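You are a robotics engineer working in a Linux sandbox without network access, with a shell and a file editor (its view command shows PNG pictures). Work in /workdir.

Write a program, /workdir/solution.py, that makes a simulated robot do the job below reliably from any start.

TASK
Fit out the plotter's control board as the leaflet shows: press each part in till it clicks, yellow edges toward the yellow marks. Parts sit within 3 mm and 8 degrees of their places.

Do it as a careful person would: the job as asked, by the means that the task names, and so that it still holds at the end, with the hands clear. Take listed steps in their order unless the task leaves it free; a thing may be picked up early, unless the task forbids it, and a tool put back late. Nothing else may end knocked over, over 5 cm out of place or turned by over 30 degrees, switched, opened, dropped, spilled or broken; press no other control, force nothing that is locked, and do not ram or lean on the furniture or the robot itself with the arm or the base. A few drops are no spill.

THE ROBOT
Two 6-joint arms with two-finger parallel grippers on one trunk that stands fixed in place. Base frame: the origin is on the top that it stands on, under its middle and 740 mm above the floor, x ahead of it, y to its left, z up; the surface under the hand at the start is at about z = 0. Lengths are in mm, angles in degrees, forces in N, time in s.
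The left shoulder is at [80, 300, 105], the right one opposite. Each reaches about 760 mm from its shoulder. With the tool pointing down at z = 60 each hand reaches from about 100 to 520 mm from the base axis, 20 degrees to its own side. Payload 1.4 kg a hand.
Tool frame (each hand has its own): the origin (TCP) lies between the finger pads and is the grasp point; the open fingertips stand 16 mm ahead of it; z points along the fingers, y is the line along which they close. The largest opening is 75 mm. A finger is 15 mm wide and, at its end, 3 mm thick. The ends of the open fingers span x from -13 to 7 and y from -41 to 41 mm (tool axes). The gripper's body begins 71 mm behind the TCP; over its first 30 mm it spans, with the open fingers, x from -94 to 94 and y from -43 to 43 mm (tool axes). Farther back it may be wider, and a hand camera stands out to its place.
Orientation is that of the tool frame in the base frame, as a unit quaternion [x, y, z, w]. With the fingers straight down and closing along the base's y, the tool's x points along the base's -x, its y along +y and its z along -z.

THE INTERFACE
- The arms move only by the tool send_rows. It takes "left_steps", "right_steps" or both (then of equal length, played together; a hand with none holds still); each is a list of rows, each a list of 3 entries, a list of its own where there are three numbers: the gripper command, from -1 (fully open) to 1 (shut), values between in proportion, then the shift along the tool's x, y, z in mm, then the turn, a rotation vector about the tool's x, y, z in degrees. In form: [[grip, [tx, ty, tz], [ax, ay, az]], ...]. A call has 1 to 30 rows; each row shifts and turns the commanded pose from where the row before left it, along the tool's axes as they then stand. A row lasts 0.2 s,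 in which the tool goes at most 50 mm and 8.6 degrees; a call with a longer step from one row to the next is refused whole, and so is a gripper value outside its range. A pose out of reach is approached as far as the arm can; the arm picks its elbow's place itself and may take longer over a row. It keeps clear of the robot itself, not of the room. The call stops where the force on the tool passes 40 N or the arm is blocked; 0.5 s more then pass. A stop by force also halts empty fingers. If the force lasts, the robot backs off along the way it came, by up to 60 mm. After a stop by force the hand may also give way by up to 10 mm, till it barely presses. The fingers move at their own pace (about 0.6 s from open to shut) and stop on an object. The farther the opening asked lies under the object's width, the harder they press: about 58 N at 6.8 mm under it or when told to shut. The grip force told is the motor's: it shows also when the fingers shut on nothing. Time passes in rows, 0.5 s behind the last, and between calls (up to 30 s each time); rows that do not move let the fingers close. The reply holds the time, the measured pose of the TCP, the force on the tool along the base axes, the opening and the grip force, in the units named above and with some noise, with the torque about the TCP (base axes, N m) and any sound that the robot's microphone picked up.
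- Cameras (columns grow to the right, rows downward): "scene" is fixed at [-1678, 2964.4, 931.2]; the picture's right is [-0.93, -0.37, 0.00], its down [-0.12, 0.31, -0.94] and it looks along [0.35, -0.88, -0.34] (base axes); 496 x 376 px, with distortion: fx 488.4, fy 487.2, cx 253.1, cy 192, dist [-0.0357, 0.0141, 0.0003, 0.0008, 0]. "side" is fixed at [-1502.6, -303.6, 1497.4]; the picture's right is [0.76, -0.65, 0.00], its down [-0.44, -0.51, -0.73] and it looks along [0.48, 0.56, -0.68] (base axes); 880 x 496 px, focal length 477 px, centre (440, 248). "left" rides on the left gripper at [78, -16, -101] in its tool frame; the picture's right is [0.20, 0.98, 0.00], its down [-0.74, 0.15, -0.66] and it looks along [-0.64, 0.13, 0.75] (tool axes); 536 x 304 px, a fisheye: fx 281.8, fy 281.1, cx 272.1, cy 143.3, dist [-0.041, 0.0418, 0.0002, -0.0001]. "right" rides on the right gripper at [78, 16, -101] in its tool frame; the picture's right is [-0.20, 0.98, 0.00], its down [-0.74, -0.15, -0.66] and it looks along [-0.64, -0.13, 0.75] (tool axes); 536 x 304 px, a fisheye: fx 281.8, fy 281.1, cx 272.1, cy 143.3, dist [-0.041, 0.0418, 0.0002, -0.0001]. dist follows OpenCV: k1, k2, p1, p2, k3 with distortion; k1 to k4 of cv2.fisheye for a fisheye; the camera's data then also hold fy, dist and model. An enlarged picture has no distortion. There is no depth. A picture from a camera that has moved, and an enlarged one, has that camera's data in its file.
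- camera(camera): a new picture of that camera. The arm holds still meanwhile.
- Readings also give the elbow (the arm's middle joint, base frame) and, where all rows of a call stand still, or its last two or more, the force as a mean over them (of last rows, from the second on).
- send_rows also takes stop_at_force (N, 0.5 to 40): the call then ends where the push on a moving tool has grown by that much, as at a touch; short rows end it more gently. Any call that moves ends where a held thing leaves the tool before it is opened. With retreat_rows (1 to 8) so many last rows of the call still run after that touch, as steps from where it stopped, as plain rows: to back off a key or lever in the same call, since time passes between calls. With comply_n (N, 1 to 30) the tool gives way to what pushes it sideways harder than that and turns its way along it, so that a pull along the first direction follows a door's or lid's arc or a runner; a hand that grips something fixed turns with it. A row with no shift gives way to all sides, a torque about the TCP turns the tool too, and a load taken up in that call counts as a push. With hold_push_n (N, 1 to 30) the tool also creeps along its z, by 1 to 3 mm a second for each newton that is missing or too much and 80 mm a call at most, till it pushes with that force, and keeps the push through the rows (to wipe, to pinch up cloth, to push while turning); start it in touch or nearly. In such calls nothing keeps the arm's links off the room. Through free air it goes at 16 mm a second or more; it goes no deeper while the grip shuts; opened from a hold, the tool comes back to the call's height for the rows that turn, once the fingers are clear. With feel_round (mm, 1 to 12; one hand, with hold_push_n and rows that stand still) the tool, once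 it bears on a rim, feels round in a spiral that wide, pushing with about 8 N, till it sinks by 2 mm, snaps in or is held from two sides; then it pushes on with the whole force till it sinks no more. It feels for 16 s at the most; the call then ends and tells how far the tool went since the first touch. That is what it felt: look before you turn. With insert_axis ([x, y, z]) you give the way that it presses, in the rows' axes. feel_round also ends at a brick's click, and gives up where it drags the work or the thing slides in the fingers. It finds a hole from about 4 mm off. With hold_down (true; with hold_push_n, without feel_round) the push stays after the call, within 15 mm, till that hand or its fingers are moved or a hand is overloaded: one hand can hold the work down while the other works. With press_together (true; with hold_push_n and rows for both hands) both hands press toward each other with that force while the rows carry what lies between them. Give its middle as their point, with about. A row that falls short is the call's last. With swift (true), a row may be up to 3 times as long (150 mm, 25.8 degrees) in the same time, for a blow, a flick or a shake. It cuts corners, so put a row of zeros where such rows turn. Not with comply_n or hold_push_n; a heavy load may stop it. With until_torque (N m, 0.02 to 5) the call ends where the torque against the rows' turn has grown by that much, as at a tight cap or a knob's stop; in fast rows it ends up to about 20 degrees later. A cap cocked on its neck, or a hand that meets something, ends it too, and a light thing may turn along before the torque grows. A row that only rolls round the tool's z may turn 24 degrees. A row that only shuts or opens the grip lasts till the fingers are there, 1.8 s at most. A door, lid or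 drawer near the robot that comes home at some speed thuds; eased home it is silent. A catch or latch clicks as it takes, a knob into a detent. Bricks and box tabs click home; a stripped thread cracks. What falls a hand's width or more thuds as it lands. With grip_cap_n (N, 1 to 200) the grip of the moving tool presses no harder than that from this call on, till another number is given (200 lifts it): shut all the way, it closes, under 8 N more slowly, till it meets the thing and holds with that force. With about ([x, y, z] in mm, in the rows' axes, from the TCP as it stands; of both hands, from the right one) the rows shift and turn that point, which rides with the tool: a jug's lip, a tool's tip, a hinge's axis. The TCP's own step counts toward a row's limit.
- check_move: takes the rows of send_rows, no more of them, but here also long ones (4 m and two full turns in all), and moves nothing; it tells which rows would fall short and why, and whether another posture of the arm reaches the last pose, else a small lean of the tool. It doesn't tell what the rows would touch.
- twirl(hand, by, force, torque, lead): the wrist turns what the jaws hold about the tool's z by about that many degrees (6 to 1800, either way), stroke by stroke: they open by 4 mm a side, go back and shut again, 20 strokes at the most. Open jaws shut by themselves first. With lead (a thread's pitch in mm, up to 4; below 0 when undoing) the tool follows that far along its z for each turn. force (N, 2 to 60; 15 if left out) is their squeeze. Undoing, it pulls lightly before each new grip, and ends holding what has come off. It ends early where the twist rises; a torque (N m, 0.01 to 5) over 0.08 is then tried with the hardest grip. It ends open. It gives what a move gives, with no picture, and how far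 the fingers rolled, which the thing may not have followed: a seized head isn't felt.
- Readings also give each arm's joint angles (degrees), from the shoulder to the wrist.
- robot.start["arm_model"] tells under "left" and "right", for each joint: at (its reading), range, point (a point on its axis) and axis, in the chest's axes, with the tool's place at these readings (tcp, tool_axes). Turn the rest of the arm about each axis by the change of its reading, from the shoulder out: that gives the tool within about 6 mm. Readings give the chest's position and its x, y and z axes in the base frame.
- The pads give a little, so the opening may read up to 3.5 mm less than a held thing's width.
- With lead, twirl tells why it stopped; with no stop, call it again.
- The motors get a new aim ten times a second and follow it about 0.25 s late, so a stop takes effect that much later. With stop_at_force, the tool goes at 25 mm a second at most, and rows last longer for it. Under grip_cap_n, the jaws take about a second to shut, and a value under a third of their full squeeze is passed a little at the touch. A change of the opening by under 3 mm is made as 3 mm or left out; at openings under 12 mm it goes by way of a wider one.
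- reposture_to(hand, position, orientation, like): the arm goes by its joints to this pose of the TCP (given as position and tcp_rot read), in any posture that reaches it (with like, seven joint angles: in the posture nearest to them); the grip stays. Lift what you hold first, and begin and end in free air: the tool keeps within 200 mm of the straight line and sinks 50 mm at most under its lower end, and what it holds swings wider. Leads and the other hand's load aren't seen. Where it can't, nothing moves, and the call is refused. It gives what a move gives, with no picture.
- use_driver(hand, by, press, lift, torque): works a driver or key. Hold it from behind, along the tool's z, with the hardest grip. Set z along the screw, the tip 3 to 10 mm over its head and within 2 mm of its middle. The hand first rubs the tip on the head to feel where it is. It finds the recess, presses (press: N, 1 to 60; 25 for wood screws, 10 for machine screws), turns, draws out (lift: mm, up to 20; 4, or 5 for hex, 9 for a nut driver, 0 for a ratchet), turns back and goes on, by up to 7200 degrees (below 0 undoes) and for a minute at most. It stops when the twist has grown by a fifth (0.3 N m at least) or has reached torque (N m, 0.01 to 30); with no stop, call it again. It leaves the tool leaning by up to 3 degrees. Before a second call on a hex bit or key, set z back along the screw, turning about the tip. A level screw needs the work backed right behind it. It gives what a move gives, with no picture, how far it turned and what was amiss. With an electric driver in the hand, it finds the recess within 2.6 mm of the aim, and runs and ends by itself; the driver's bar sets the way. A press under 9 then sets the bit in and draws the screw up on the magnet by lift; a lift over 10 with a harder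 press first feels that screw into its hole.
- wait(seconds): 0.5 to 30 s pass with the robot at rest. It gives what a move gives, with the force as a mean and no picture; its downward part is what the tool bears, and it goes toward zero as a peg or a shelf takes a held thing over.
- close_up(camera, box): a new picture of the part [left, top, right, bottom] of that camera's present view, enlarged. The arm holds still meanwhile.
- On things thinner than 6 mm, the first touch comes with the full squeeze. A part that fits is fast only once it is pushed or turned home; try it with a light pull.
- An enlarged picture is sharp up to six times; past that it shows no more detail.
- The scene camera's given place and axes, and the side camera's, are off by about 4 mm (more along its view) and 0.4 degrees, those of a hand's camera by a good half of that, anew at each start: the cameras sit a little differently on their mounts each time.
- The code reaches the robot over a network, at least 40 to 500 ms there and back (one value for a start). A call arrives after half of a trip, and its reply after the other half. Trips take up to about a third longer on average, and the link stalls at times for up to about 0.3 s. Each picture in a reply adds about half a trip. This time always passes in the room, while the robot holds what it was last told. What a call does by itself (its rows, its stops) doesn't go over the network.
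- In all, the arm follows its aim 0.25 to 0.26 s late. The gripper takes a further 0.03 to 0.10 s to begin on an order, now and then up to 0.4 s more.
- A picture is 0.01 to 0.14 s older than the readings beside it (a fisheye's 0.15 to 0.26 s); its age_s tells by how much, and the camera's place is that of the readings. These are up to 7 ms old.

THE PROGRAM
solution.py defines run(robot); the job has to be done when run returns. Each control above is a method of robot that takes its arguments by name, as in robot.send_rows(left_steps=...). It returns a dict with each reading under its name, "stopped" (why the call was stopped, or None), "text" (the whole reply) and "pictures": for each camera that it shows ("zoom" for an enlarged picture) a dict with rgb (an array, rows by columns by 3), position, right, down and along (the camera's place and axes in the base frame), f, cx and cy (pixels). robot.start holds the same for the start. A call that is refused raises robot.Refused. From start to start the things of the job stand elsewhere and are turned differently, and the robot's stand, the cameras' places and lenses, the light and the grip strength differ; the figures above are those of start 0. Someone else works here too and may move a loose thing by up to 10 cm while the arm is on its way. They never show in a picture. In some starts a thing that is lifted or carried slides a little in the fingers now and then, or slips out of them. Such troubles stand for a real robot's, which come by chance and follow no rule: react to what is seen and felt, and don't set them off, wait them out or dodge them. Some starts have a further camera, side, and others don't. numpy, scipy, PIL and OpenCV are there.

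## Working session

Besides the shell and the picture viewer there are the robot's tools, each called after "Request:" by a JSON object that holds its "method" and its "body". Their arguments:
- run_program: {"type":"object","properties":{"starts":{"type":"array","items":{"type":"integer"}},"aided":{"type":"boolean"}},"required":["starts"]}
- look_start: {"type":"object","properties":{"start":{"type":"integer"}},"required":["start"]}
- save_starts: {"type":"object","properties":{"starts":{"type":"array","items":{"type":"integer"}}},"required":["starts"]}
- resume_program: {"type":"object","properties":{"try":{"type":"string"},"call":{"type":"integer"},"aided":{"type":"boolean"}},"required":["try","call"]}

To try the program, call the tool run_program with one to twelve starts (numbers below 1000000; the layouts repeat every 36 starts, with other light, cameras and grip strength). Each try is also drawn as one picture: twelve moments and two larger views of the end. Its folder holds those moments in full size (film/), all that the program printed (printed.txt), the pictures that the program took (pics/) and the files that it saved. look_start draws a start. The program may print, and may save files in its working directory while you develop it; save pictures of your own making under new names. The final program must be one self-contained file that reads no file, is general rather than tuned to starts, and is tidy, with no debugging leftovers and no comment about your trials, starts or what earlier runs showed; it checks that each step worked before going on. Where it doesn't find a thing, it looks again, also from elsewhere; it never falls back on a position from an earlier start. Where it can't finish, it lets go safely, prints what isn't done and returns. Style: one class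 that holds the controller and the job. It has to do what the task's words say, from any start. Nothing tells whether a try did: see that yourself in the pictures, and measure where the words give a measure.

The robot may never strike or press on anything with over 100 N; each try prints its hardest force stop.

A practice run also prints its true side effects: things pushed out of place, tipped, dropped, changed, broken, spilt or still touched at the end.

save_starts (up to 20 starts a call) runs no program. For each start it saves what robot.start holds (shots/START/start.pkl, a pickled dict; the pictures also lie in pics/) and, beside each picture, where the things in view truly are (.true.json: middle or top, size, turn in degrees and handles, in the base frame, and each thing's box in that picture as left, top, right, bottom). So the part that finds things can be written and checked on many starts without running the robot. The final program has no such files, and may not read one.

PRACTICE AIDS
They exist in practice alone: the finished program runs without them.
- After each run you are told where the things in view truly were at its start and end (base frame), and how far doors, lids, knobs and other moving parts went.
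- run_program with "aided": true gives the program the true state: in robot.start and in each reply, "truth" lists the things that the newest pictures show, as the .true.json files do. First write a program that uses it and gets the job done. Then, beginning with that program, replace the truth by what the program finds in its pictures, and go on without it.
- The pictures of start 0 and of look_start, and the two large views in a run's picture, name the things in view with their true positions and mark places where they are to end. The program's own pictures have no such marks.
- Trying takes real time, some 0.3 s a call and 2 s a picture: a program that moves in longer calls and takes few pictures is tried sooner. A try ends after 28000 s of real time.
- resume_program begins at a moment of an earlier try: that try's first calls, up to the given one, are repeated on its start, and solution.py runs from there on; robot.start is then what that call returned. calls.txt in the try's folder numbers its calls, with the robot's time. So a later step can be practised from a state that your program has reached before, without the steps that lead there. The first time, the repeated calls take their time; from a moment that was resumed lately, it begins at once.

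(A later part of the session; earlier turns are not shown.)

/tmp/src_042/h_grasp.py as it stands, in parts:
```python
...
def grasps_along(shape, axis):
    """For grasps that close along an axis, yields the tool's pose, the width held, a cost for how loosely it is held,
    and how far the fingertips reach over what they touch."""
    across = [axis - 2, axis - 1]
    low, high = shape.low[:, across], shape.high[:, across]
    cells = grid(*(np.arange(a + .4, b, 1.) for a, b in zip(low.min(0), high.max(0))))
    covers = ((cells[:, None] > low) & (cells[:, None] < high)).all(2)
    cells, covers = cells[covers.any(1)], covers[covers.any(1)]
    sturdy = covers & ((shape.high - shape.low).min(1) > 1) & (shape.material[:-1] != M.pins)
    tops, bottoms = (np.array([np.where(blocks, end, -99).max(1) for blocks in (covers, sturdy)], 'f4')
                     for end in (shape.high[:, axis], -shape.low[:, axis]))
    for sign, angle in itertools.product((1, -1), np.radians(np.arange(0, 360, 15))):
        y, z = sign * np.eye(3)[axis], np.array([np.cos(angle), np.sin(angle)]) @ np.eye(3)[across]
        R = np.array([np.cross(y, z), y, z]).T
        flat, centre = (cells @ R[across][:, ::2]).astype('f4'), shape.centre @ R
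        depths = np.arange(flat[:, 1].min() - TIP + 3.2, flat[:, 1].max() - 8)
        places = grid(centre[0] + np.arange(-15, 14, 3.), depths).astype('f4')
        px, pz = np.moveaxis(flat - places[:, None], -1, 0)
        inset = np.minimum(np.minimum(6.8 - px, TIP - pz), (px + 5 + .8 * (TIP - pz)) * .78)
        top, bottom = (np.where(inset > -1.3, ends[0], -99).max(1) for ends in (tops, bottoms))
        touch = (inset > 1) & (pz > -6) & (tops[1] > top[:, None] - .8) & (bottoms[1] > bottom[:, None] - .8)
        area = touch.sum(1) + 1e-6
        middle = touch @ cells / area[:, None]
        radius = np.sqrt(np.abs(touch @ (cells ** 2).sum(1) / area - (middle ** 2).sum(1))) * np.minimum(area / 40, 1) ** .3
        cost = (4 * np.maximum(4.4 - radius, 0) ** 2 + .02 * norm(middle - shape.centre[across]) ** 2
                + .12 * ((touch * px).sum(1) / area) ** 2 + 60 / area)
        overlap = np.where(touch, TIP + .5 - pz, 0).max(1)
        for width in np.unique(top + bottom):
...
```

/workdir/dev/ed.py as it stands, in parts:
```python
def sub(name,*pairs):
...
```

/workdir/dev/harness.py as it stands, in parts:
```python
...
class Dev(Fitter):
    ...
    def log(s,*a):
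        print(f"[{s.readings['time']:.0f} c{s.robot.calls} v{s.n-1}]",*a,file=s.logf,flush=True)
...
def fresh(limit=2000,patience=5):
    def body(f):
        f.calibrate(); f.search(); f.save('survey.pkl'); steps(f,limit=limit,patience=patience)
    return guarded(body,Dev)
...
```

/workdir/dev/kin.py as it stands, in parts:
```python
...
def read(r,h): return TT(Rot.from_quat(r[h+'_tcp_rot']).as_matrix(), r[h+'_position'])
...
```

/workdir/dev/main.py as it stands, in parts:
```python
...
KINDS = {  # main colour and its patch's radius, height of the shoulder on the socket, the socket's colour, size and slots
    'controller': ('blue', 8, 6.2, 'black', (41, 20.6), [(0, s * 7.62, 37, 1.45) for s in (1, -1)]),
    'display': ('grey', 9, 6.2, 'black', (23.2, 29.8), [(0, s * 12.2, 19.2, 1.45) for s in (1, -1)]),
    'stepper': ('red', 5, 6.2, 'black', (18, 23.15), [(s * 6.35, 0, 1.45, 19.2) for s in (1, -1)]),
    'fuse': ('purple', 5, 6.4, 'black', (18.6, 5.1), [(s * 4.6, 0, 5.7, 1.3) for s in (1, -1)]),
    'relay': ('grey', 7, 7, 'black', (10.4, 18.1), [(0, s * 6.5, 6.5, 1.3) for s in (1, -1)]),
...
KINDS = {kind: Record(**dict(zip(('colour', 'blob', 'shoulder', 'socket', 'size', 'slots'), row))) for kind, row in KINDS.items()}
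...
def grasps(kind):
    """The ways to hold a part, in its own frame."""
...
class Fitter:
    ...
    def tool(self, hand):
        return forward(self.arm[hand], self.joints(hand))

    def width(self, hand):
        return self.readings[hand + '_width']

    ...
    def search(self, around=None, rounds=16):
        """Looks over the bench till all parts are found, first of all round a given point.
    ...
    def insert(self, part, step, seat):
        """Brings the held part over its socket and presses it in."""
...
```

Request:
{"method": "run_program", "body": {"starts": [9,19,3,14], "aided": true}}

```text
start 9: the program ran to its end; ended at 326 s after 150 calls; force stops 0; side effects: none; picture: runs/043_start9/film.png
truly, at the start (base frame, mm): display module middle [504.0, -308.0, 8.0], turned 10.0 degrees; stepper driver module middle [374.0, -47.0, 12.0], turned -6.0 degrees; stepper driver module middle [458.0, -77.0, 13.0], turned -136.0 degrees; stepper driver module middle [434.0, 95.0, 13.0], turned -121.0 degrees; purple fuse middle [396.0, 6.0, 2.0], turned -1.0 degrees; relay middle [338.0, -387.0, 16.0], turned -112.0 degrees; motor plug middle [452.0, -428.0, 7.0], turned -120.0 degrees; motor plug middle [302.0, -355.0, 12.0], turned 147.0 degrees; motor plug middle [399.0, -304.0, 8.0], turned -12.0 degrees; power plug middle [481.0, -180.0, 6.0], turned -153.0 degrees; menu knob middle [174.0, -489.0, 9.0], turned 10.0 degrees; parts holder middle [300.0, -407.0, 8.0], turned -97.0 degrees; parts holder middle [315.0, 100.0, 8.0], turned -90.0 degrees; leaflet middle [644.0, -116.0, 133.0], turned -92.0 degrees
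truly, at the end (base frame, mm): controller module middle [97.0, 134.0, 9.0], turned 141.0 degrees; display module middle [504.0, -308.0, 8.0], turned 10.0 degrees; stepper driver module middle [374.0, -47.0, 12.0], turned -6.0 degrees; stepper driver module middle [434.0, 95.0, 13.0], turned -121.0 degrees; purple fuse middle [396.0, 6.0, 2.0], turned -1.0 degrees; relay middle [338.0, -387.0, 16.0], turned -112.0 degrees; motor plug middle [452.0, -428.0, 7.0], turned -120.0 degrees; motor plug middle [302.0, -355.0, 12.0], turned 147.0 degrees; motor plug middle [399.0, -304.0, 8.0], turned -12.0 degrees; menu knob middle [174.0, -489.0, 9.0], turned 10.0 degrees; parts holder middle [315.0, 100.0, 8.0], turned -90.0 degrees; parts holder middle [300.0, -407.0, 8.0], turned -97.0 degrees; leaflet middle [644.0, -116.0, 133.0], turned -92.0 degrees

start 19: the program ran to its end; ended at 365 s after 144 calls; force stops 0; side effects: board driver2 is still touched; picture: runs/043_start19/film.png
truly, at the start (base frame, mm): controller module middle [414.0, 277.0, 9.0], turned 147.0 degrees; display module middle [296.0, -58.0, 15.0], turned -103.0 degrees; stepper driver module middle [444.0, 352.0, 13.0], turned -28.0 degrees; stepper driver module middle [273.0, 238.0, 23.0], turned 133.0 degrees; relay middle [179.0, -45.0, 8.0], turned -78.0 degrees; motor plug middle [313.0, -276.0, 7.0], turned -3.0 degrees; motor plug middle [235.0, 7.0, 7.0], turned 159.0 degrees; motor plug middle [149.0, -213.0, 7.0], turned -29.0 degrees; power plug middle [120.0, -87.0, 6.0], turned -136.0 degrees; menu knob middle [310.0, 13.0, 9.0], turned -178.0 degrees; leaflet middle [581.0, 247.0, 133.0], turned -88.0 degrees; parts holder middle [265.0, 450.0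, 8.0], turned -90.0 degrees; parts holder middle [302.0, -115.0, 8.0], turned -90.0 degrees
truly, at the end (base frame, mm): controller module middle [414.0, 277.0, 9.0], turned 147.0 degrees; display module middle [296.0, -58.0, 15.0], turned -103.0 degrees; stepper driver module middle [347.0, 370.0, 13.0], turned -29.0 degrees; stepper driver module middle [273.0, 238.0, 23.0], turned 133.0 degrees; stepper driver module middle [223.0, 204.0, 23.0], turned 47.0 degrees; purple fuse middle [110.0, 419.0, 2.0], turned 15.0 degrees; relay middle [179.0, -45.0, 8.0], turned -78.0 degrees; motor plug middle [313.0, -276.0, 7.0], turned -3.0 degrees; motor plug middle [235.0, 7.0, 7.0], turned 159.0 degrees; motor plug middle [149.0, -213.0, 7.0], turned -29.0 degrees; power plug middle [120.0, -87.0, 6.0], turned -136.0 degrees; menu knob middle [310.0, 13.0, 9.0], turned -178.0 degrees; parts holder middle [265.0, 450.0, 8.0], turned -90.0 degrees; leaflet middle [581.0, 247.0, 133.0], turned -88.0 degrees; parts holder middle [302.0, -115.0, 8.0], turned -90.0 degrees

start 3: the program ran to its end; ended at 411 s after 143 calls; force stops 0; side effects: board motor1 is still touched; picture: runs/043_start3/film.png
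truly, at the start (base frame, mm): controller module middle [293.0, 189.0, 9.0], turned 95.0 degrees; display module middle [349.0, -134.0, 8.0], turned -106.0 degrees; stepper driver module middle [344.0, 160.0, 11.0], turned 89.0 degrees; stepper driver module middle [437.0, 378.0, 13.0], turned 147.0 degrees; relay middle [398.0, -153.0, 8.0], turned 11.0 degrees; motor plug middle [413.0, -331.0, 7.0], turned 6.0 degrees; motor plug middle [307.0, -62.0, 21.0], turned 27.0 degrees; motor plug middle [462.0, -158.0, 7.0], turned 176.0 degrees; power plug middle [445.0, 37.0, 6.0], turned -70.0 degrees; menu knob middle [462.0, 129.0, 9.0], turned 111.0 degrees; parts holder middle [315.0, 300.0, 8.0], turned -90.0 degrees; parts holder middle [315.0, -240.0, 8.0], turned -90.0 degrees; leaflet middle [638.0, 63.0, 133.0], turned -95.0 degrees
truly, at the end (base frame, mm): controller module middle [293.0, 189.0, 9.0], turned 95.0 degrees; display module middle [349.0, -134.0, 8.0], turned -106.0 degrees; stepper driver module middle [344.0, 160.0, 11.0], turned 89.0 degrees; stepper driver module middle [230.0, 181.0, 13.0], turned -49.0 degrees; stepper driver module middle [437.0, 378.0, 13.0], turned 147.0 degrees; purple fuse middle [148.0, 300.0, 2.0], turned 87.0 degrees; relay middle [398.0, -153.0, 8.0], turned 11.0 degrees; motor plug middle [413.0, -331.0, 7.0], turned 6.0 degrees; motor plug middle [308.0, -66.0, 21.0], turned 18.0 degrees; motor plug middle [462.0, -158.0, 7.0], turned 176.0 degrees; power plug middle [445.0, 37.0, 6.0], turned -70.0 degrees; menu knob middle [462.0, 129.0, 9.0], turned 111.0 degrees; parts holder middle [315.0, -240.0, 8.0], turned -90.0 degrees; parts holder middle [315.0, 300.0, 8.0], turned -90.0 degrees; leaflet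 middle [638.0, 63.0, 133.0], turned -95.0 degrees

start 14: the program ran to its end; ended at 398 s after 140 calls; force stops 0; side effects: board motor1 is still touched; picture: runs/043_start14/film.png
truly, at the start (base frame, mm): controller module middle [351.0, 260.0, 12.0], turned -6.0 degrees; display module middle [165.0, 10.0, 8.0], turned -97.0 degrees; stepper driver module middle [475.0, -149.0, 13.0], turned 21.0 degrees; stepper driver module middle [224.0, 221.0, 12.0], turned 121.0 degrees; purple fuse middle [388.0, 105.0, 2.0], turned 169.0 degrees; relay middle [220.0, -178.0, 10.0], turned 130.0 degrees; motor plug middle [447.0, 78.0, 7.0], turned -130.0 degrees; motor plug middle [317.0, -144.0, 21.0], turned 133.0 degrees; motor plug middle [265.0, -277.0, 8.0], turned -131.0 degrees; power plug middle [441.0, -372.0, 6.0], turned 91.0 degrees; parts holder middle [278.0, 235.0, 8.0], turned -84.0 degrees; parts holder middle [289.0, -387.0, 8.0], turned -102.0 degrees; leaflet middle [607.0, -142.0, 133.0], turned -87.0 degrees
truly, at the end (base frame, mm): controller module middle [351.0, 260.0, 12.0], turned -6.0 degrees; display module middle [165.0, 10.0, 8.0], turned -97.0 degrees; stepper driver module middle [475.0, -149.0, 13.0], turned 21.0 degrees; stepper driver module middle [221.0, -16.0, 10.0], turned 145.0 degrees; purple fuse middle [388.0, 105.0, 2.0], turned 169.0 degrees; relay middle [220.0, -178.0, 10.0], turned 130.0 degrees; motor plug middle [447.0, 78.0, 7.0], turned -130.0 degrees; motor plug middle [315.0, -146.0, 21.0], turned 134.0 degrees; motor plug middle [265.0, -277.0, 8.0], turned -131.0 degrees; power plug middle [441.0, -372.0, 6.0], turned 91.0 degrees; menu knob middle [144.0, -77.0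, 9.0], turned -34.0 degrees; leaflet middle [607.0, -142.0, 133.0], turned -87.0 degrees; parts holder middle [289.0, -387.0, 8.0], turned -102.0 degrees; parts holder middle [278.0, 235.0, 8.0], turned -84.0 degrees
```

```bash
cd /workdir; for s in 9 19 3 14; do echo == $s; grep -E "examine|study|search|END|EXC|SETB" runs/043_start$s/log.txt | cut -c1-150 | grep -E "NONE|FAILED|search|END|EXC|SETB|stepper|display"; done; for s in 9 19 3 14; do grep -m1 searched runs/042_start$s/log.txt; done
```

```text
== 9
[58 c37 v15] search ()
[90 c50 v21] examine [461. -84.  12.] ['stepper'] best 1.07 stepper [454 -76  15] up[-0.  -0.2 -1. ] low 1.1 y0.0 | d[-4  1  2] tilt 180 yaw -136.0
[96 c52 v22] examine [383.  -3.  12.] ['fuse'] best 0.50 NONE d[-13  -9  10] tilt 87 yaw -1.0
[105 c55 v23]   study ok stepper [452 -76  13] up[ 0. -0. -1.] low 0.4 y2.0 | d[-6  1  0] tilt 180 yaw -136.0
[122 c64 v28]   study FAILED knob [ 334 -396   20] up[-0.8  0.6  0. ] low 5.9 y1.0 | d[160  93  11] tilt 0 yaw 10.0
[125 c66 v29] examine [ 332. -390.   22.] ['display', 'relay', 'knob'] best 0.91 relay [ 332 -387   17] up[ 0.9  0.1 -0.4] low 1.8 y0.1 | d[-6  0  1] 
[135 c71 v32] examine [ 503. -312.   12.] ['knob'] best 0.66 NONE d[329 177   3] tilt 0 yaw 10.0
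[188 c93 v42] examine [431.  96.  12.] ['stepper'] best 1.10 stepper [430  95  13] up[ 0.  0. -1.] low 0.0 y0.6 | d[-4  0  0] tilt 180 yaw -121.0
[193 c95 v43]   study ok stepper [431  96  12] up[-0.  0. -1.] low -0.5 y2.3 | d[-3  1 -1] tilt 180 yaw -121.0
[213 c103 v46] examine [ 5. 60. 12.] ['display'] best 0.31 NONE d[-499  368    4] tilt 0 yaw 10.0
[213 c104 v47] examine [278.  78.  22.] ['stepper'] best 0.42 NONE d[-156  -17    9] tilt 180 yaw -121.0
[222 c106 v48] examine [ 491. -300.   12.] ['display'] best 1.27 display [ 496 -308    6] up[-0. -0.  1.] low -2.2 y1.0 | d[-8  0 -2] tilt 0 yaw 10.0
[232 c109 v49]   study ok display [ 498 -305    9] up[-0. -0.  1.] low 1.0 y2.5 | d[-6  3  1] tilt 0 yaw 10.0
[246 c116 v53] examine [ 275. -414.   22.] ['stepper'] best 0.41 NONE d[ -99 -367   10] tilt 97 yaw -6.0
[255 c119 v54] examine [281.  30.  22.] ['stepper'] best 0.46 NONE d[-93  77  10] tilt 97 yaw -6.0
[270 c125 v57] examine [ 263. -453.   22.] ['stepper'] best 0.43 NONE d[-111 -406   10] tilt 97 yaw -6.0
[270 c126 v58] examine [ 275. -366.   22.] ['stepper'] best 0.69 stepper [ 300 -389   40] up[-0.7 -0.7  0.2] low 26.0 y0.9 | d[-158 -312   27] tilt 18
[285 c132 v61]   study FAILED stepper [ 300 -389   40] up[-0.7 -0.7  0.2] low 26.0 y0.9 | d[-158 -312   27] tilt 180 yaw -136.0
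[289 c134 v62] examine [ 275. -366.   22.] ['stepper'] best 0.40 NONE d[ -99 -319   10] tilt 97 yaw -6.0
[301 c140 v65] examine [338. 138.  22.] ['stepper'] best 0.43 NONE d[-96  43   9] tilt 180 yaw -121.0
[308 c143 v66] examine [ 326. -435.   22.] ['stepper'] best 0.30 NONE d[-132 -358    9] tilt 180 yaw -136.0
[313 c145 v67] examine [ 275. -339.   22.] ['stepper'] best 0.28 NONE d[ -99 -292   10] tilt 97 yaw -6.0
[322 c148 v68] examine [368. -39.  12.] ['stepper'] best 1.00 stepper [367 -47  13] up[ 1.   0.1 -0.1] low 4.4 y0.7 | d[-7  0  1] tilt 97 yaw -6.0
[326 c150 v69]   study ok stepper [367 -48  12] up[ 1.   0.  -0.1] low 4.9 y2.5 | d[-7 -1  0] tilt 97 yaw -6.0
[326 c150 v69] searched; missing {} holders [0, 1]
[326 c150 v69] END cpu 97 real 335 mem 240
== 19
[57 c38 v15] search ()
[74 c45 v19] examine [188. -51.  12.] ['display', 'relay'] best 0.83 relay [189 -43  11] up[0.6 0.8 0.1] low -3.6 y1.0 | d[10  2  3] tilt 90 yaw -78.0
[124 c67 v30] examine [458. 354.  12.] ['stepper'] best 0.36 NONE d[14  2 -1] tilt 180 yaw -28.0
[146 c77 v35] examine [458. 354.  12.] ['stepper'] best 0.01 NONE d[14  2 -1] tilt 180 yaw -28.0
[162 c85 v38] examine [284. -72.  22.] ['stepper'] best 0.52 NONE d[  60 -276   -1] tilt 0 yaw 48.0
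[169 c91 v40] examine [230. 192.  30.] ['stepper'] best 1.04 stepper [233 207  23] up[0. 0. 1.] low 10.3 y1.0 | d[9 3 0] tilt 0 yaw 48.0
[174 c93 v41]   study ok stepper [235 204  23] up[0. 0. 1.] low 10.6 y2.5 | d[11  0  0] tilt 0 yaw 48.0
[179 c95 v42] examine [299. 372.  22.] ['stepper'] best 0.50 NONE d[-48   2   9] tilt 180 yaw -29.0
[192 c100 v44] examine [23. 63. 12.] ['display'] best 0.00 NONE d[-273  121   -3] tilt 9 yaw -103.0
[198 c102 v45] examine [305. -45.  22.] ['display'] best 1.27 display [305 -57  16] up[ 0.  -0.2  1. ] low 6.3 y1.0 | d[9 1 1] tilt 9 yaw -103.0
[198 c103 v46] examine [ 278. -165.   22.] ['stepper'] best 0.44 NONE d[  54 -369   -1] tilt 0 yaw 48.0
[204 c105 v47]   study ok display [306 -56  17] up[-0.  -0.2  1. ] low 7.0 y2.5 | d[10  2  2] tilt 9 yaw -103.0
[217 c111 v50] examine [242. 381.  22.] ['stepper'] best 0.39 NONE d[-105   11    9] tilt 180 yaw -29.0
[222 c113 v51] examine [359. 375.  12.] ['stepper'] best 1.04 stepper [355 371  15] up[ 0.   0.1 -1. ] low 2.4 y0.0 | d[-5  3  2] tilt 180 yaw -29.0
[226 c115 v52]   study ok stepper [357 371  13] up[ 0.  0. -1.] low 0.1 y1.5 | d[-3  3  0] tilt 180 yaw -29.0
[236 c120 v55] examine [272. 225.  30.] ['stepper'] best 1.21 stepper [282 238  24] up[-0. -0.  1.] low 11.3 y1.0 | d[9 0 1] tilt 0 yaw 133.0
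[241 c122 v56]   study ok stepper [282 238  23] up[-0. -0.  1.] low 10.7 y2.5 | d[9 0 0] tilt 0 yaw 133.0
[241 c122 v56] searched; missing {} holders [0, 1]
[365 c144 v58] END cpu 75 real 339 mem 236
== 3
[63 c36 v15] search ()
[69 c38 v16] examine [293. 183.  12.] ['controller'] best 0.78 NONE d[ 0 -6  3] tilt 0 yaw 95.0
[93 c48 v21] examine [ 398. -153.   12.] ['display', 'relay'] best 0.39 NONE d[ 49 -19   4] tilt 0 yaw -106.0
[93 c49 v22] examine [ 353. -117.   12.] ['display', 'relay'] best 1.16 display [ 350 -131    7] up[ 0. -0.  1.] low -1.7 y1.0 | d[ 1  3 -1] tilt 0 ya
[104 c51 v23]   study ok display [ 353 -129    7] up[ 0. -0.  1.] low -1.7 y2.5 | d[ 4  5 -1] tilt 0 yaw -106.0
[172 c78 v35] examine [440. 384.  12.] ['stepper'] best 1.09 stepper [440 384  15] up[ 0.1 -0.  -1. ] low 2.1 y0.0 | d[3 6 2] tilt 180 yaw 147.0
[178 c80 v36]   study ok stepper [440 383  12] up[ 0.  0. -1.] low -0.7 y1.0 | d[ 3  5 -1] tilt 180 yaw 147.0
[182 c82 v37] examine [233. 186.  12.] ['stepper'] best 1.01 stepper [232 183  13] up[ 0. -0. -1.] low 0.1 y0.0 | d[2 2 0] tilt 180 yaw -49.0
[182 c83 v38] examine [350. 165.  12.] ['stepper'] best 1.01 stepper [346 163  11] up[ 0.9 -0.  -0.4] low -0.4 y0.7 | d[2 3 0] tilt 116 yaw 89.0
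[188 c85 v39]   study ok stepper [347 165   9] up[ 0.9 -0.1 -0.4] low -1.8 y2.5 | d[ 3  5 -2] tilt 116 yaw 89.0
[192 c87 v40]   study ok stepper [233 184  13] up[-0.  0. -1.] low 0.8 y1.7 | d[3 3 0] tilt 180 yaw -49.0
[225 c100 v46] searched; missing {} holders [0, 1]
[411 c143 v50] END cpu 63 real 333 mem 229
== 14
[70 c36 v15] search ()
[77 c38 v16] examine [ 227. -183.   12.] ['display', 'relay'] best 0.84 relay [ 227 -179   11] up[-1.  -0.1  0.3] low -0.2 y-0.0 | d[ 7 -1  1] tilt 90
[87 c43 v19] examine [350. 261.  12.] ['controller'] best 0.78 NONE d[-1  1  0] tilt 9 yaw -6.0
[108 c49 v22] examine [227. -18.  12.] ['stepper'] best 1.04 stepper [228 -24  11] up[-0.2  0.7 -0.7] low -2.7 y1.0 | d[ 7 -8  1] tilt 119 yaw 145.0
[136 c63 v28] examine [ 491. -147.   12.] ['stepper'] best 1.07 stepper [ 482 -151    9] up[-0. -0. -1.] low -3.3 y0.9 | d[ 7 -2 -4] tilt 180 yaw 21.0
[147 c66 v29]   study ok stepper [ 483 -151    9] up[-0.  0. -1.] low -3.2 y2.5 | d[ 8 -2 -4] tilt 180 yaw 21.0
[167 c73 v32] examine [251. 204.  22.] ['stepper'] best 0.71 stepper [251 241  15] up[-0.3 -0.  -1. ] low 0.7 y0.0 | d[27 20  3] tilt 97 yaw 121.0
[182 c79 v35]   study FAILED stepper [251 241  15] up[-0.3 -0.  -1. ] low 0.7 y0.0 | d[27 20  3] tilt 97 yaw 121.0
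[186 c81 v36] examine [251. 204.  22.] ['stepper'] best 0.43 NONE d[ 27 -17  10] tilt 97 yaw 121.0
[192 c83 v37]   study ok stepper [227 -21  10] up[-0.   0.9 -0.5] low 0.0 y2.5 | d[ 6 -5  0] tilt 119 yaw 145.0
[220 c96 v42] examine [179.  18.  12.] ['controller', 'display'] best 1.31 display [172   8   9] up[-0. -0.  1.] low 1.0 y1.0 | d[ 7 -2  1] tilt 0 yaw
[226 c98 v43]   study ok display [171   9  10] up[-0. -0.  1.] low 1.4 y2.5 | d[ 6 -1  2] tilt 0 yaw -97.0
[280 c116 v49] examine [ 341. -423.   22.] ['stepper'] best 0.53 NONE d[-134 -274    9] tilt 180 yaw 21.0
[285 c118 v50] examine [ 260. -435.   22.] ['stepper'] best 0.61 NONE d[-215 -286    9] tilt 180 yaw 21.0
[293 c121 v51] examine [233. 219.  22.] ['stepper'] best 1.07 stepper [230 223  14] up[ 1.   0.  -0.1] low 6.7 y1.0 | d[6 2 2] tilt 97 yaw 121.0
[298 c123 v52]   study ok stepper [232 220  13] up[ 1.   0.  -0.1] low 5.7 y2.5 | d[ 8 -1  1] tilt 97 yaw 121.0
[298 c123 v52] searched; missing {} holders [0, 1]
[398 c140 v54] END cpu 74 real 333 mem 238
[236 c117 v54] searched; missing {} holders [0, 1]
[364 c170 v72] searched; missing {'stepper': 2} holders [0, 1]
[246 c107 v47] searched; missing {} holders [0, 1]
[266 c107 v50] searched; missing {} holders [1, 0]
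```

```bash
cd /workdir; grep -h SETBACK runs/042_start*/log.txt | sed 's/^\[[^]]*\] *//' | cut -c1-130 | sort | uniq -c | sort -rn | head -30; for s in 9 14 8 10 15 17 18; do echo == $s; grep -B7 "did not shut" runs/042_start$s/log.txt | grep -E "take|hand_over|clasp" | cut -c1-170; done
```

```text
     24 SETBACK Setback('no stepper is to be found') []
     15 SETBACK Setback('the fingers do not get down beside the part') ['ease']
      9 SETBACK Setback('the fingers did not shut on the part') ['fetch', 'take', 'clasp']
      8 SETBACK Setback('the part is not where it was') ['fetch', 'take', 'track']
      7 SETBACK Setback('the motor plug does not yield') ['ease']
      5 SETBACK Setback('the fuse is out of reach') ['fetch', 'shove']
      5 SETBACK Setback('the display is out of reach') ['fetch', 'shove']
      5 SETBACK Setback('no relay is to be found') []
      3 SETBACK Setback('the fingers did not shut on the part') ['deliver', 'pass_on', 'hand_over', 'clasp']
      2 SETBACK Setback('the stepper is out of reach') ['fetch', 'shove']
      2 SETBACK Setback('the power plug is out of reach') ['fetch', 'shove']
      2 SETBACK Setback('the part is not where it was') ['ease', 'sight_jam']
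      1 SETBACK Setback('the power plug does not yield') ['ease']
      1 SETBACK Setback('the part has left the fingers') ['deliver', 'insert', 'check_hold']
      1 SETBACK Setback('the display does not yield') ['ease']
      1 SETBACK Setback('the arm was stopped on its way') ['deliver', 'insert', 'travel', 'follow']
      1 SETBACK Setback('no fuse is to be found') []
== 9
[488 c251 v95]   take right display [ 545 -274   14] up[-0.8  0.5 -0.3] low -9.4 y2.5 | d[41 34  6] tilt 0 yaw 10.0 w 8.0 cost 100 down -0.92
[509 c266 v97]     clasp w 0.0/8.0 now 14.8 ov 8.9 err [-0.2  0.2 -0.1] sag [-0.1  0.   0.   0.   0.   0. ]
[509 c266 v97]   SETBACK Setback('the fingers did not shut on the part') ['fetch', 'take', 'clasp']
[849 c442 v150]   take left stepper [454 -75  13] up[-0. -0. -1.] low 0.8 y2.0 | d[-4  2  0] tilt 180 yaw -136.0 w 15.4 cost 47 down -0.86
[877 c461 v152]     clasp w 29.3/15.4 now 29.3 ov 10.5 err [3.8 0.  3. ] sag [ 0.   0.1  0.   0.   0.  -0.2]
[877 c461 v152]   SETBACK Setback('the fingers did not shut on the part') ['fetch', 'take', 'clasp']
[1006 c558 v169]   take right stepper [368 -45  12] up[ 1.  -0.  -0.1] low 4.7 y2.5 | d[-6  2  0] tilt 97 yaw -6.0 w 18.9 cost 223 down -0.96
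[1026 c574 v171]     clasp w 24.7/18.9 now 24.3 ov 6.0 err [-1.1  3.1 -3.5] sag [0. 0. 0. 0. 0. 0.]
[1026 c574 v171]   SETBACK Setback('the fingers did not shut on the part') ['fetch', 'take', 'clasp']
[1079 c595 v179]   take left stepper [366 -44  14] up[ 1.   0.  -0.1] low 6.2 y2.5 | d[-7  3  2] tilt 97 yaw -8.0 w 18.9 cost 124 down -0.70
[1109 c614 v181]     clasp w 27.0/18.9 now 26.6 ov 9.8 err [-5.6  0.1 -1.9] sag [-0.1  0.3 -0.3  0.3 -0.3 -0.3]
[1109 c614 v181]   SETBACK Setback('the fingers did not shut on the part') ['fetch', 'take', 'clasp']
[1137 c627 v185]   take left stepper [371 -39  12] up[ 0.9  0.5 -0.1] low 0.2 y2.5 | d[-3  2  1] tilt 95 yaw 75.0 w 18.9 cost 91 down -0.96
[1163 c646 v187]     clasp w 23.9/18.9 now 25.8 ov 5.2 err [ 0.9 -1.6  1.6] sag [ 0.   0.2 -0.   0.   0.   0. ]
[1163 c646 v187]   SETBACK Setback('the fingers did not shut on the part') ['fetch', 'take', 'clasp']
== 14
[2346 c609 v122]   take left stepper [232 222  12] up[ 1.   0.  -0.1] low 4.7 y2.5 | d[8 1 0] tilt 97 yaw 121.0 w 18.9 cost 101 down -0.96
[2378 c628 v124]     clasp w 24.0/18.9 now 25.9 ov 5.2 err [ 0.2  0.  -0. ] sag [0.  0.  0.  0.1 0.  0. ]
[2378 c628 v124]   SETBACK Setback('the fingers did not shut on the part') ['fetch', 'take', 'clasp']
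[2410 c640 v129]   take left stepper [228 222  12] up[ 1.  -0.  -0.1] low 5.0 y2.5 | d[ 6 -1  0] tilt 97 yaw 121.0 w 18.9 cost 94 down -0.96
[2433 c653 v131]     clasp w 24.0/18.9 now 25.9 ov 5.2 err [-0.2  0.2  0.2] sag [ 0. -0.  0.  0.  0.  0.]
[2433 c653 v131]   SETBACK Setback('the fingers did not shut on the part') ['fetch', 'take', 'clasp']
[2448 c661 v135]   take left stepper [228 226  12] up[ 1.   0.  -0.1] low 4.7 y2.5 | d[6 0 0] tilt 97 yaw 125.0 w 18.9 cost 95 down -0.96
[2474 c677 v137]     clasp w 24.6/18.9 now 25.6 ov 5.2 err [0.2 0.1 0.6] sag [0. 0. 0. 0. 0. 0.]
[2474 c677 v137]   SETBACK Setback('the fingers did not shut on the part') ['fetch', 'take', 'clasp']
[3257 c1194 v238]   hand_over right w 13.4 cost 63 angle 136 [21. 18. 87. 41. 25. 65.]
[3296 c1219 v242]     clasp w 23.8/13.4 now 23.8 ov 10.7 err [ 1.1 -4.7 -0.9] sag [ 0.   0.2  0.  -0.3  0.   0. ]
[3303 c1222 v242]   SETBACK Setback('the fingers did not shut on the part') ['deliver', 'pass_on', 'hand_over', 'clasp']
== 8
== 10
[6519 c1226 v187]   hand_over left w 12.1 cost 10 angle 165 [ 16.   5. 134. -62.  31.  73.]
[6549 c1249 v191]     clasp w 23.3/12.1 now 23.3 ov 9.7 err [-3.2 -2.5  1.5] sag [ 0.  -0.   0.8 -0.1  0.   0. ]
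[6555 c1252 v191]   SETBACK Setback('the fingers did not shut on the part') ['deliver', 'pass_on', 'hand_over', 'clasp']
== 15
[1709 c635 v124]   hand_over left w 13.6 cost 57 angle 178 [ 25.   7. 123. -27.  20. 100.]
[1749 c661 v128]     clasp w 17.7/13.6 now 20.6 ov 8.7 err [ 0.1 -0.1  0.5] sag [ 0.2 -0.5  0.   1.   0.2 -0.7]
[1755 c663 v128]   SETBACK Setback('the fingers did not shut on the part') ['deliver', 'pass_on', 'hand_over', 'clasp']
== 17
== 18
```

```bash
cd /workdir; cat > /tmp/cl.py <<'E'
import re,glob,sys,collections
S=collections.defaultdict(list)
for f in sorted(sum((glob.glob(f'/workdir/runs/{r}_start*/log.txt') for r in sys.argv[1:]),[])):
    L=open(f).read().split('\n'); kind=None
    for i,l in enumerate(L):
        m=re.search(r'  take \w+ (controller|display|stepper|fuse|relay|motor plug|power plug|knob)',l)
        if m: kind=m.group(1); mode='take'
        if 'hand_over' in l and 'SETB' not in l: mode='pass'
        m=re.search(r'clasp w ([-\d.]+)/([\d.]+) now ([\d.]+) ov ([\d.]+)',l)
        if m: S[kind,float(m.group(2)),mode].append(('' if 'did not shut' not in L[i+1] else f'X{m.group(1)}/ov{m.group(4)}'))
for k in sorted(S): print(k,len(S[k]),[x for x in S[k] if x])
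E
python3 /tmp/cl.py 040 041 042; python3 - <<'E'
import sys; sys.path.insert(0,'/workdir/dev')
from tp import *
for k in ('stepper','controller','display'):
    g=grasps(k)
    for w in np.unique(g.width.round(1)):
        i=g.width.round(1)==w; print(k,w,i.sum(),'axis',np.abs(g.tool[i,:3,1]).mean(0).round(1),'cost min %.0f'%g.cost[i].min(),'ov',g.overlap[i].min().round(1),g.overlap[i].max().round(1))
E
```

```text
('controller', 11.9, 'pass') 2 []
('controller', 11.9, 'take') 14 []
('controller', 18.8, 'pass') 5 ['X29.1/ov7.4']
('controller', 18.8, 'take') 4 []
('controller', 44.5, 'pass') 3 []
('controller', 44.5, 'take') 7 []
('display', 8.0, 'take') 1 ['X0.0/ov8.9']
('display', 20.2, 'pass') 1 []
('display', 20.2, 'take') 13 []
('display', 29.5, 'pass') 1 []
('display', 29.5, 'take') 5 ['X39.6/ov7.9', 'X39.6/ov7.9']
('display', 36.3, 'pass') 3 ['X36.6/ov5.7', 'X46.8/ov5.7']
('display', 36.3, 'take') 13 ['X36.8/ov5.7']
('display', 38.3, 'pass') 2 []
('display', 38.3, 'take') 1 []
('fuse', 4.4, 'pass') 4 ['X13.9/ov6.7']
('fuse', 4.4, 'take') 1 []
('fuse', 5.5, 'pass') 23 ['X0.0/ov6.2']
('fuse', 18.2, 'take') 16 []
('fuse', 18.7, 'take') 13 ['X28.9/ov3.9']
('knob', 19.0, 'pass') 1 []
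('knob', 19.0, 'take') 20 []
('motor plug', 6.7, 'pass') 2 []
('motor plug', 13.3, 'pass') 1 []
('motor plug', 13.3, 'take') 1 []
('motor plug', 13.4, 'pass') 52 ['X23.1/ov7.4']
('motor plug', 13.4, 'take') 2 []
('motor plug', 22.2, 'pass') 15 []
('motor plug', 22.2, 'take') 41 []
('motor plug', 23.8, 'take') 1 []
('motor plug', 24.0, 'take') 14 []
('power plug', 6.7, 'take') 3 []
('power plug', 12.6, 'pass') 4 []
('power plug', 12.6, 'take') 2 []
('power plug', 13.3, 'pass') 1 []
('power plug', 13.3, 'take') 4 []
('power plug', 13.4, 'pass') 21 ['X23.8/ov10.7']
('power plug', 13.4, 'take') 13 []
('power plug', 23.8, 'take') 1 []
('power plug', 24.0, 'take') 1 []
('relay', 15.6, 'pass') 3 []
('relay', 22.2, 'pass') 2 []
('relay', 22.2, 'take') 12 []
('relay', 22.5, 'pass') 18 []
('relay', 22.5, 'take') 4 []
('relay', 25.2, 'pass') 1 []
('relay', 25.2, 'take') 6 ['X31.0/ov7.9', 'X30.8/ov10.7']
('stepper', 12.1, 'pass') 57 ['X0.0/ov8.7', 'X23.3/ov9.7']
('stepper', 12.1, 'take') 3 []
('stepper', 13.6, 'pass') 14 ['X17.7/ov8.7']
('stepper', 13.6, 'take') 2 []
('stepper', 15.4, 'pass') 1 []
('stepper', 15.4, 'take') 27 ['X29.9/ov10.5', 'X29.3/ov10.5']
('stepper', 18.9, 'take') 7 ['X0.0/ov9.8', 'X24.0/ov5.2', 'X24.0/ov5.2', 'X24.6/ov5.2', 'X24.7/ov6.0', 'X27.0/ov9.8', 'X23.9/ov5.2']
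('stepper', 20.5, 'pass') 1 []
('stepper', 20.5, 'take') 41 []
stepper 12.1 733 axis [1. 0. 0.] cost min 2 ov 2.7 16.4
stepper 13.6 256 axis [0. 1. 0.] cost min 3 ov 3.7 15.3
stepper 15.4 1551 axis [1. 0. 0.] cost min 2 ov 2.7 22.1
stepper 18.9 97 axis [0. 0. 1.] cost min 17 ov 3.7 14.5
stepper 19.3 2 axis [0. 1. 0.] cost min 22 ov 3.7 3.7
stepper 20.5 985 axis [0. 1. 0.] cost min 3 ov 2.7 22.1
controller 1.6 3 axis [0. 0. 1.] cost min 17 ov 6.7 7.7
controller 11.9 77 axis [0. 1. 0.] cost min 5 ov 3.7 14.9
controller 18.8 2099 axis [0. 1. 0.] cost min 1 ov 2.7 22.1
controller 19.9 1 axis [1. 0. 0.] cost min 24 ov 9.7 9.7
controller 44.5 1109 axis [1. 0. 0.] cost min 4 ov 3.7 22.1
display 8.0 610 axis [0. 0. 1.] cost min 5 ov 2.7 14.9
display 20.2 81 axis [0. 1. 0.] cost min 6 ov 3.7 17.7
display 29.5 1955 axis [0. 1. 0.] cost min 4 ov 2.7 22.1
display 36.3 147 axis [1. 0. 0.] cost min 3 ov 3.7 16.3
display 38.3 1676 axis [1. 0. 0.] cost min 4 ov 2.7 22.0
```

```bash
cd /workdir/dev; python3 - <<'E'
from ed import sub
sub('h_grasp.py',"top, bottom = (np.where(inset > -1.3, ends[0], -99).max(1) for ends in (tops, bottoms))",
"top, bottom = (np.where(inset > -3.5, ends[0] - 5 * (inset < -1.3), -99).max(1) for ends in (tops, bottoms))")
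E
cd ..; python3 src/build.py; python3 - <<'E'
import sys; sys.path.insert(0,'/workdir/dev')
from tp import *
for k in KINDS:
    g=grasps(k)
    print(k,[(round(float(w),1),int((g.width.round(1)==w).sum()),round(float(g.overlap[g.width.round(1)==w].max()),1)) for w in np.unique(g.width.round(1))])
E
cat src/build.py
```

```text
controller [(11.9, 77, 14.9), (18.8, 2099, 22.1), (44.5, 1109, 22.1)]
display [(8.0, 610, 14.9), (20.2, 81, 17.7), (29.5, 1955, 22.1), (36.3, 147, 16.3), (38.3, 1676, 22.0)]
stepper [(12.1, 733, 16.4), (13.7, 76, 13.9), (14.3, 180, 15.3), (15.4, 1551, 22.1), (18.9, 65, 14.5), (19.3, 2, 3.7), (20.5, 985, 22.1)]
fuse [(4.4, 663, 20.7), (5.5, 1514, 22.1), (18.2, 89, 15.5), (18.7, 1066, 21.7)]
relay [(15.6, 2420, 18.7), (22.2, 1177, 16.7), (22.5, 1304, 22.1), (25.0, 1073, 16.6), (25.2, 1409, 22.0)]
motor plug [(6.7, 242, 16.8), (13.0, 70, 18.7), (13.3, 2355, 22.1), (19.9, 9, 6.7), (22.2, 2052, 18.2), (23.8, 114, 18.3), (24.0, 1812, 22.0)]
power plug [(6.7, 117, 12.7), (10.3, 9, 6.7), (12.6, 2052, 18.2), (13.0, 33, 14.8), (13.3, 2057, 22.1), (23.8, 50, 16.9), (24.0, 1339, 21.9)]
knob [(19.0, 1278, 15.7)]
import glob,sys
src=''.join(open(f).read().rstrip('\n')+'\n\n\n' for f in sorted(glob.glob('/workdir/src/[a-z]_*.py'))).rstrip('\n')+'\n'
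src=src.replace('\n\n\n    # ---','\n\n    # ---')
src=src.replace('#LOOKS\n',open('/workdir/src/looks.txt').read())
open('/workdir/dev/main.py','w').write(src)
if len(sys.argv)>1: open('/workdir/solution.py','w').write(src)
```

```bash
cd /workdir/dev; python3 - <<'E'
from ed import sub
sub('h_grasp.py',"top, bottom = (np.where(inset > -3.5, ends[0] - 5 * (inset < -1.3), -99).max(1) for ends in (tops, bottoms))",
"top, bottom = (np.where(inset > -1.3, ends[0], -99).max(1) for ends in (tops, bottoms))",
"    covers = ((cells[:, None] > low) & (cells[:, None] < high)).all(2)\n",
"    covers = (np.abs(2 * cells[:, None] - low - high) < np.maximum(high - low, 1.05)).all(2)\n")
E
cd ..; python3 src/build.py; python3 - <<'E'
import sys; sys.path.insert(0,'/workdir/dev')
from tp import *
for k in KINDS:
    g=grasps(k)
    print(k,[(round(float(w),1),int((g.width.round(1)==w).sum()),round(float(g.overlap[g.width.round(1)==w].max()),1),round(float(g.cost[g.width.round(1)==w].min()))) for w in np.unique(g.width.round(1))])
E
```

```text
controller [(1.6, 3, 7.7, 17), (11.9, 77, 14.9, 5), (18.8, 2099, 22.1, 1), (19.9, 1, 9.7, 24), (44.5, 1122, 22.1, 4)]
display [(8.0, 610, 14.9, 5), (20.2, 81, 17.7, 6), (29.5, 1955, 22.1, 4), (36.3, 147, 16.3, 3), (38.3, 1669, 22.1, 4)]
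stepper [(12.1, 733, 16.4, 2), (13.6, 257, 15.3, 3), (15.4, 1551, 22.1, 2), (19.3, 2, 3.7, 22), (20.5, 1006, 22.1, 3)]
fuse [(4.4, 663, 20.7, 1), (5.5, 1514, 22.1, 1), (18.2, 89, 15.5, 13), (18.7, 1066, 21.7, 3)]
relay [(15.6, 2425, 18.7, 2), (22.2, 1177, 16.7, 1), (22.5, 1304, 22.1, 0), (25.0, 152, 16.6, 5), (25.2, 183, 17.7, 3)]
motor plug [(6.7, 242, 16.8, 3), (13.0, 70, 18.7, 6), (13.3, 768, 19.6, 1), (13.4, 1587, 22.1, 1), (16.0, 15, 18.7, 9), (19.9, 9, 6.7, 20), (22.2, 2052, 18.2, 1), (23.8, 114, 18.3, 3), (24.0, 1812, 22.0, 1)]
power plug [(6.7, 117, 12.7, 5), (10.3, 9, 6.7, 20), (12.6, 2052, 18.2, 1), (13.0, 33, 14.8, 8), (13.3, 642, 17.7, 2), (13.4, 1415, 22.1, 1), (16.0, 4, 13.7, 18), (23.8, 50, 16.9, 6), (24.0, 1339, 21.9, 4)]
knob [(19.0, 1278, 15.7, 2)]
```

```bash
cd /workdir; cat > solution.py <<'E'
import sys; sys.path.insert(0,'/workdir/dev')
from harness import *
run=fresh(limit=7800,patience=14)
E
pgrep -af mem.log | head -2
```

```text
(no output)
```

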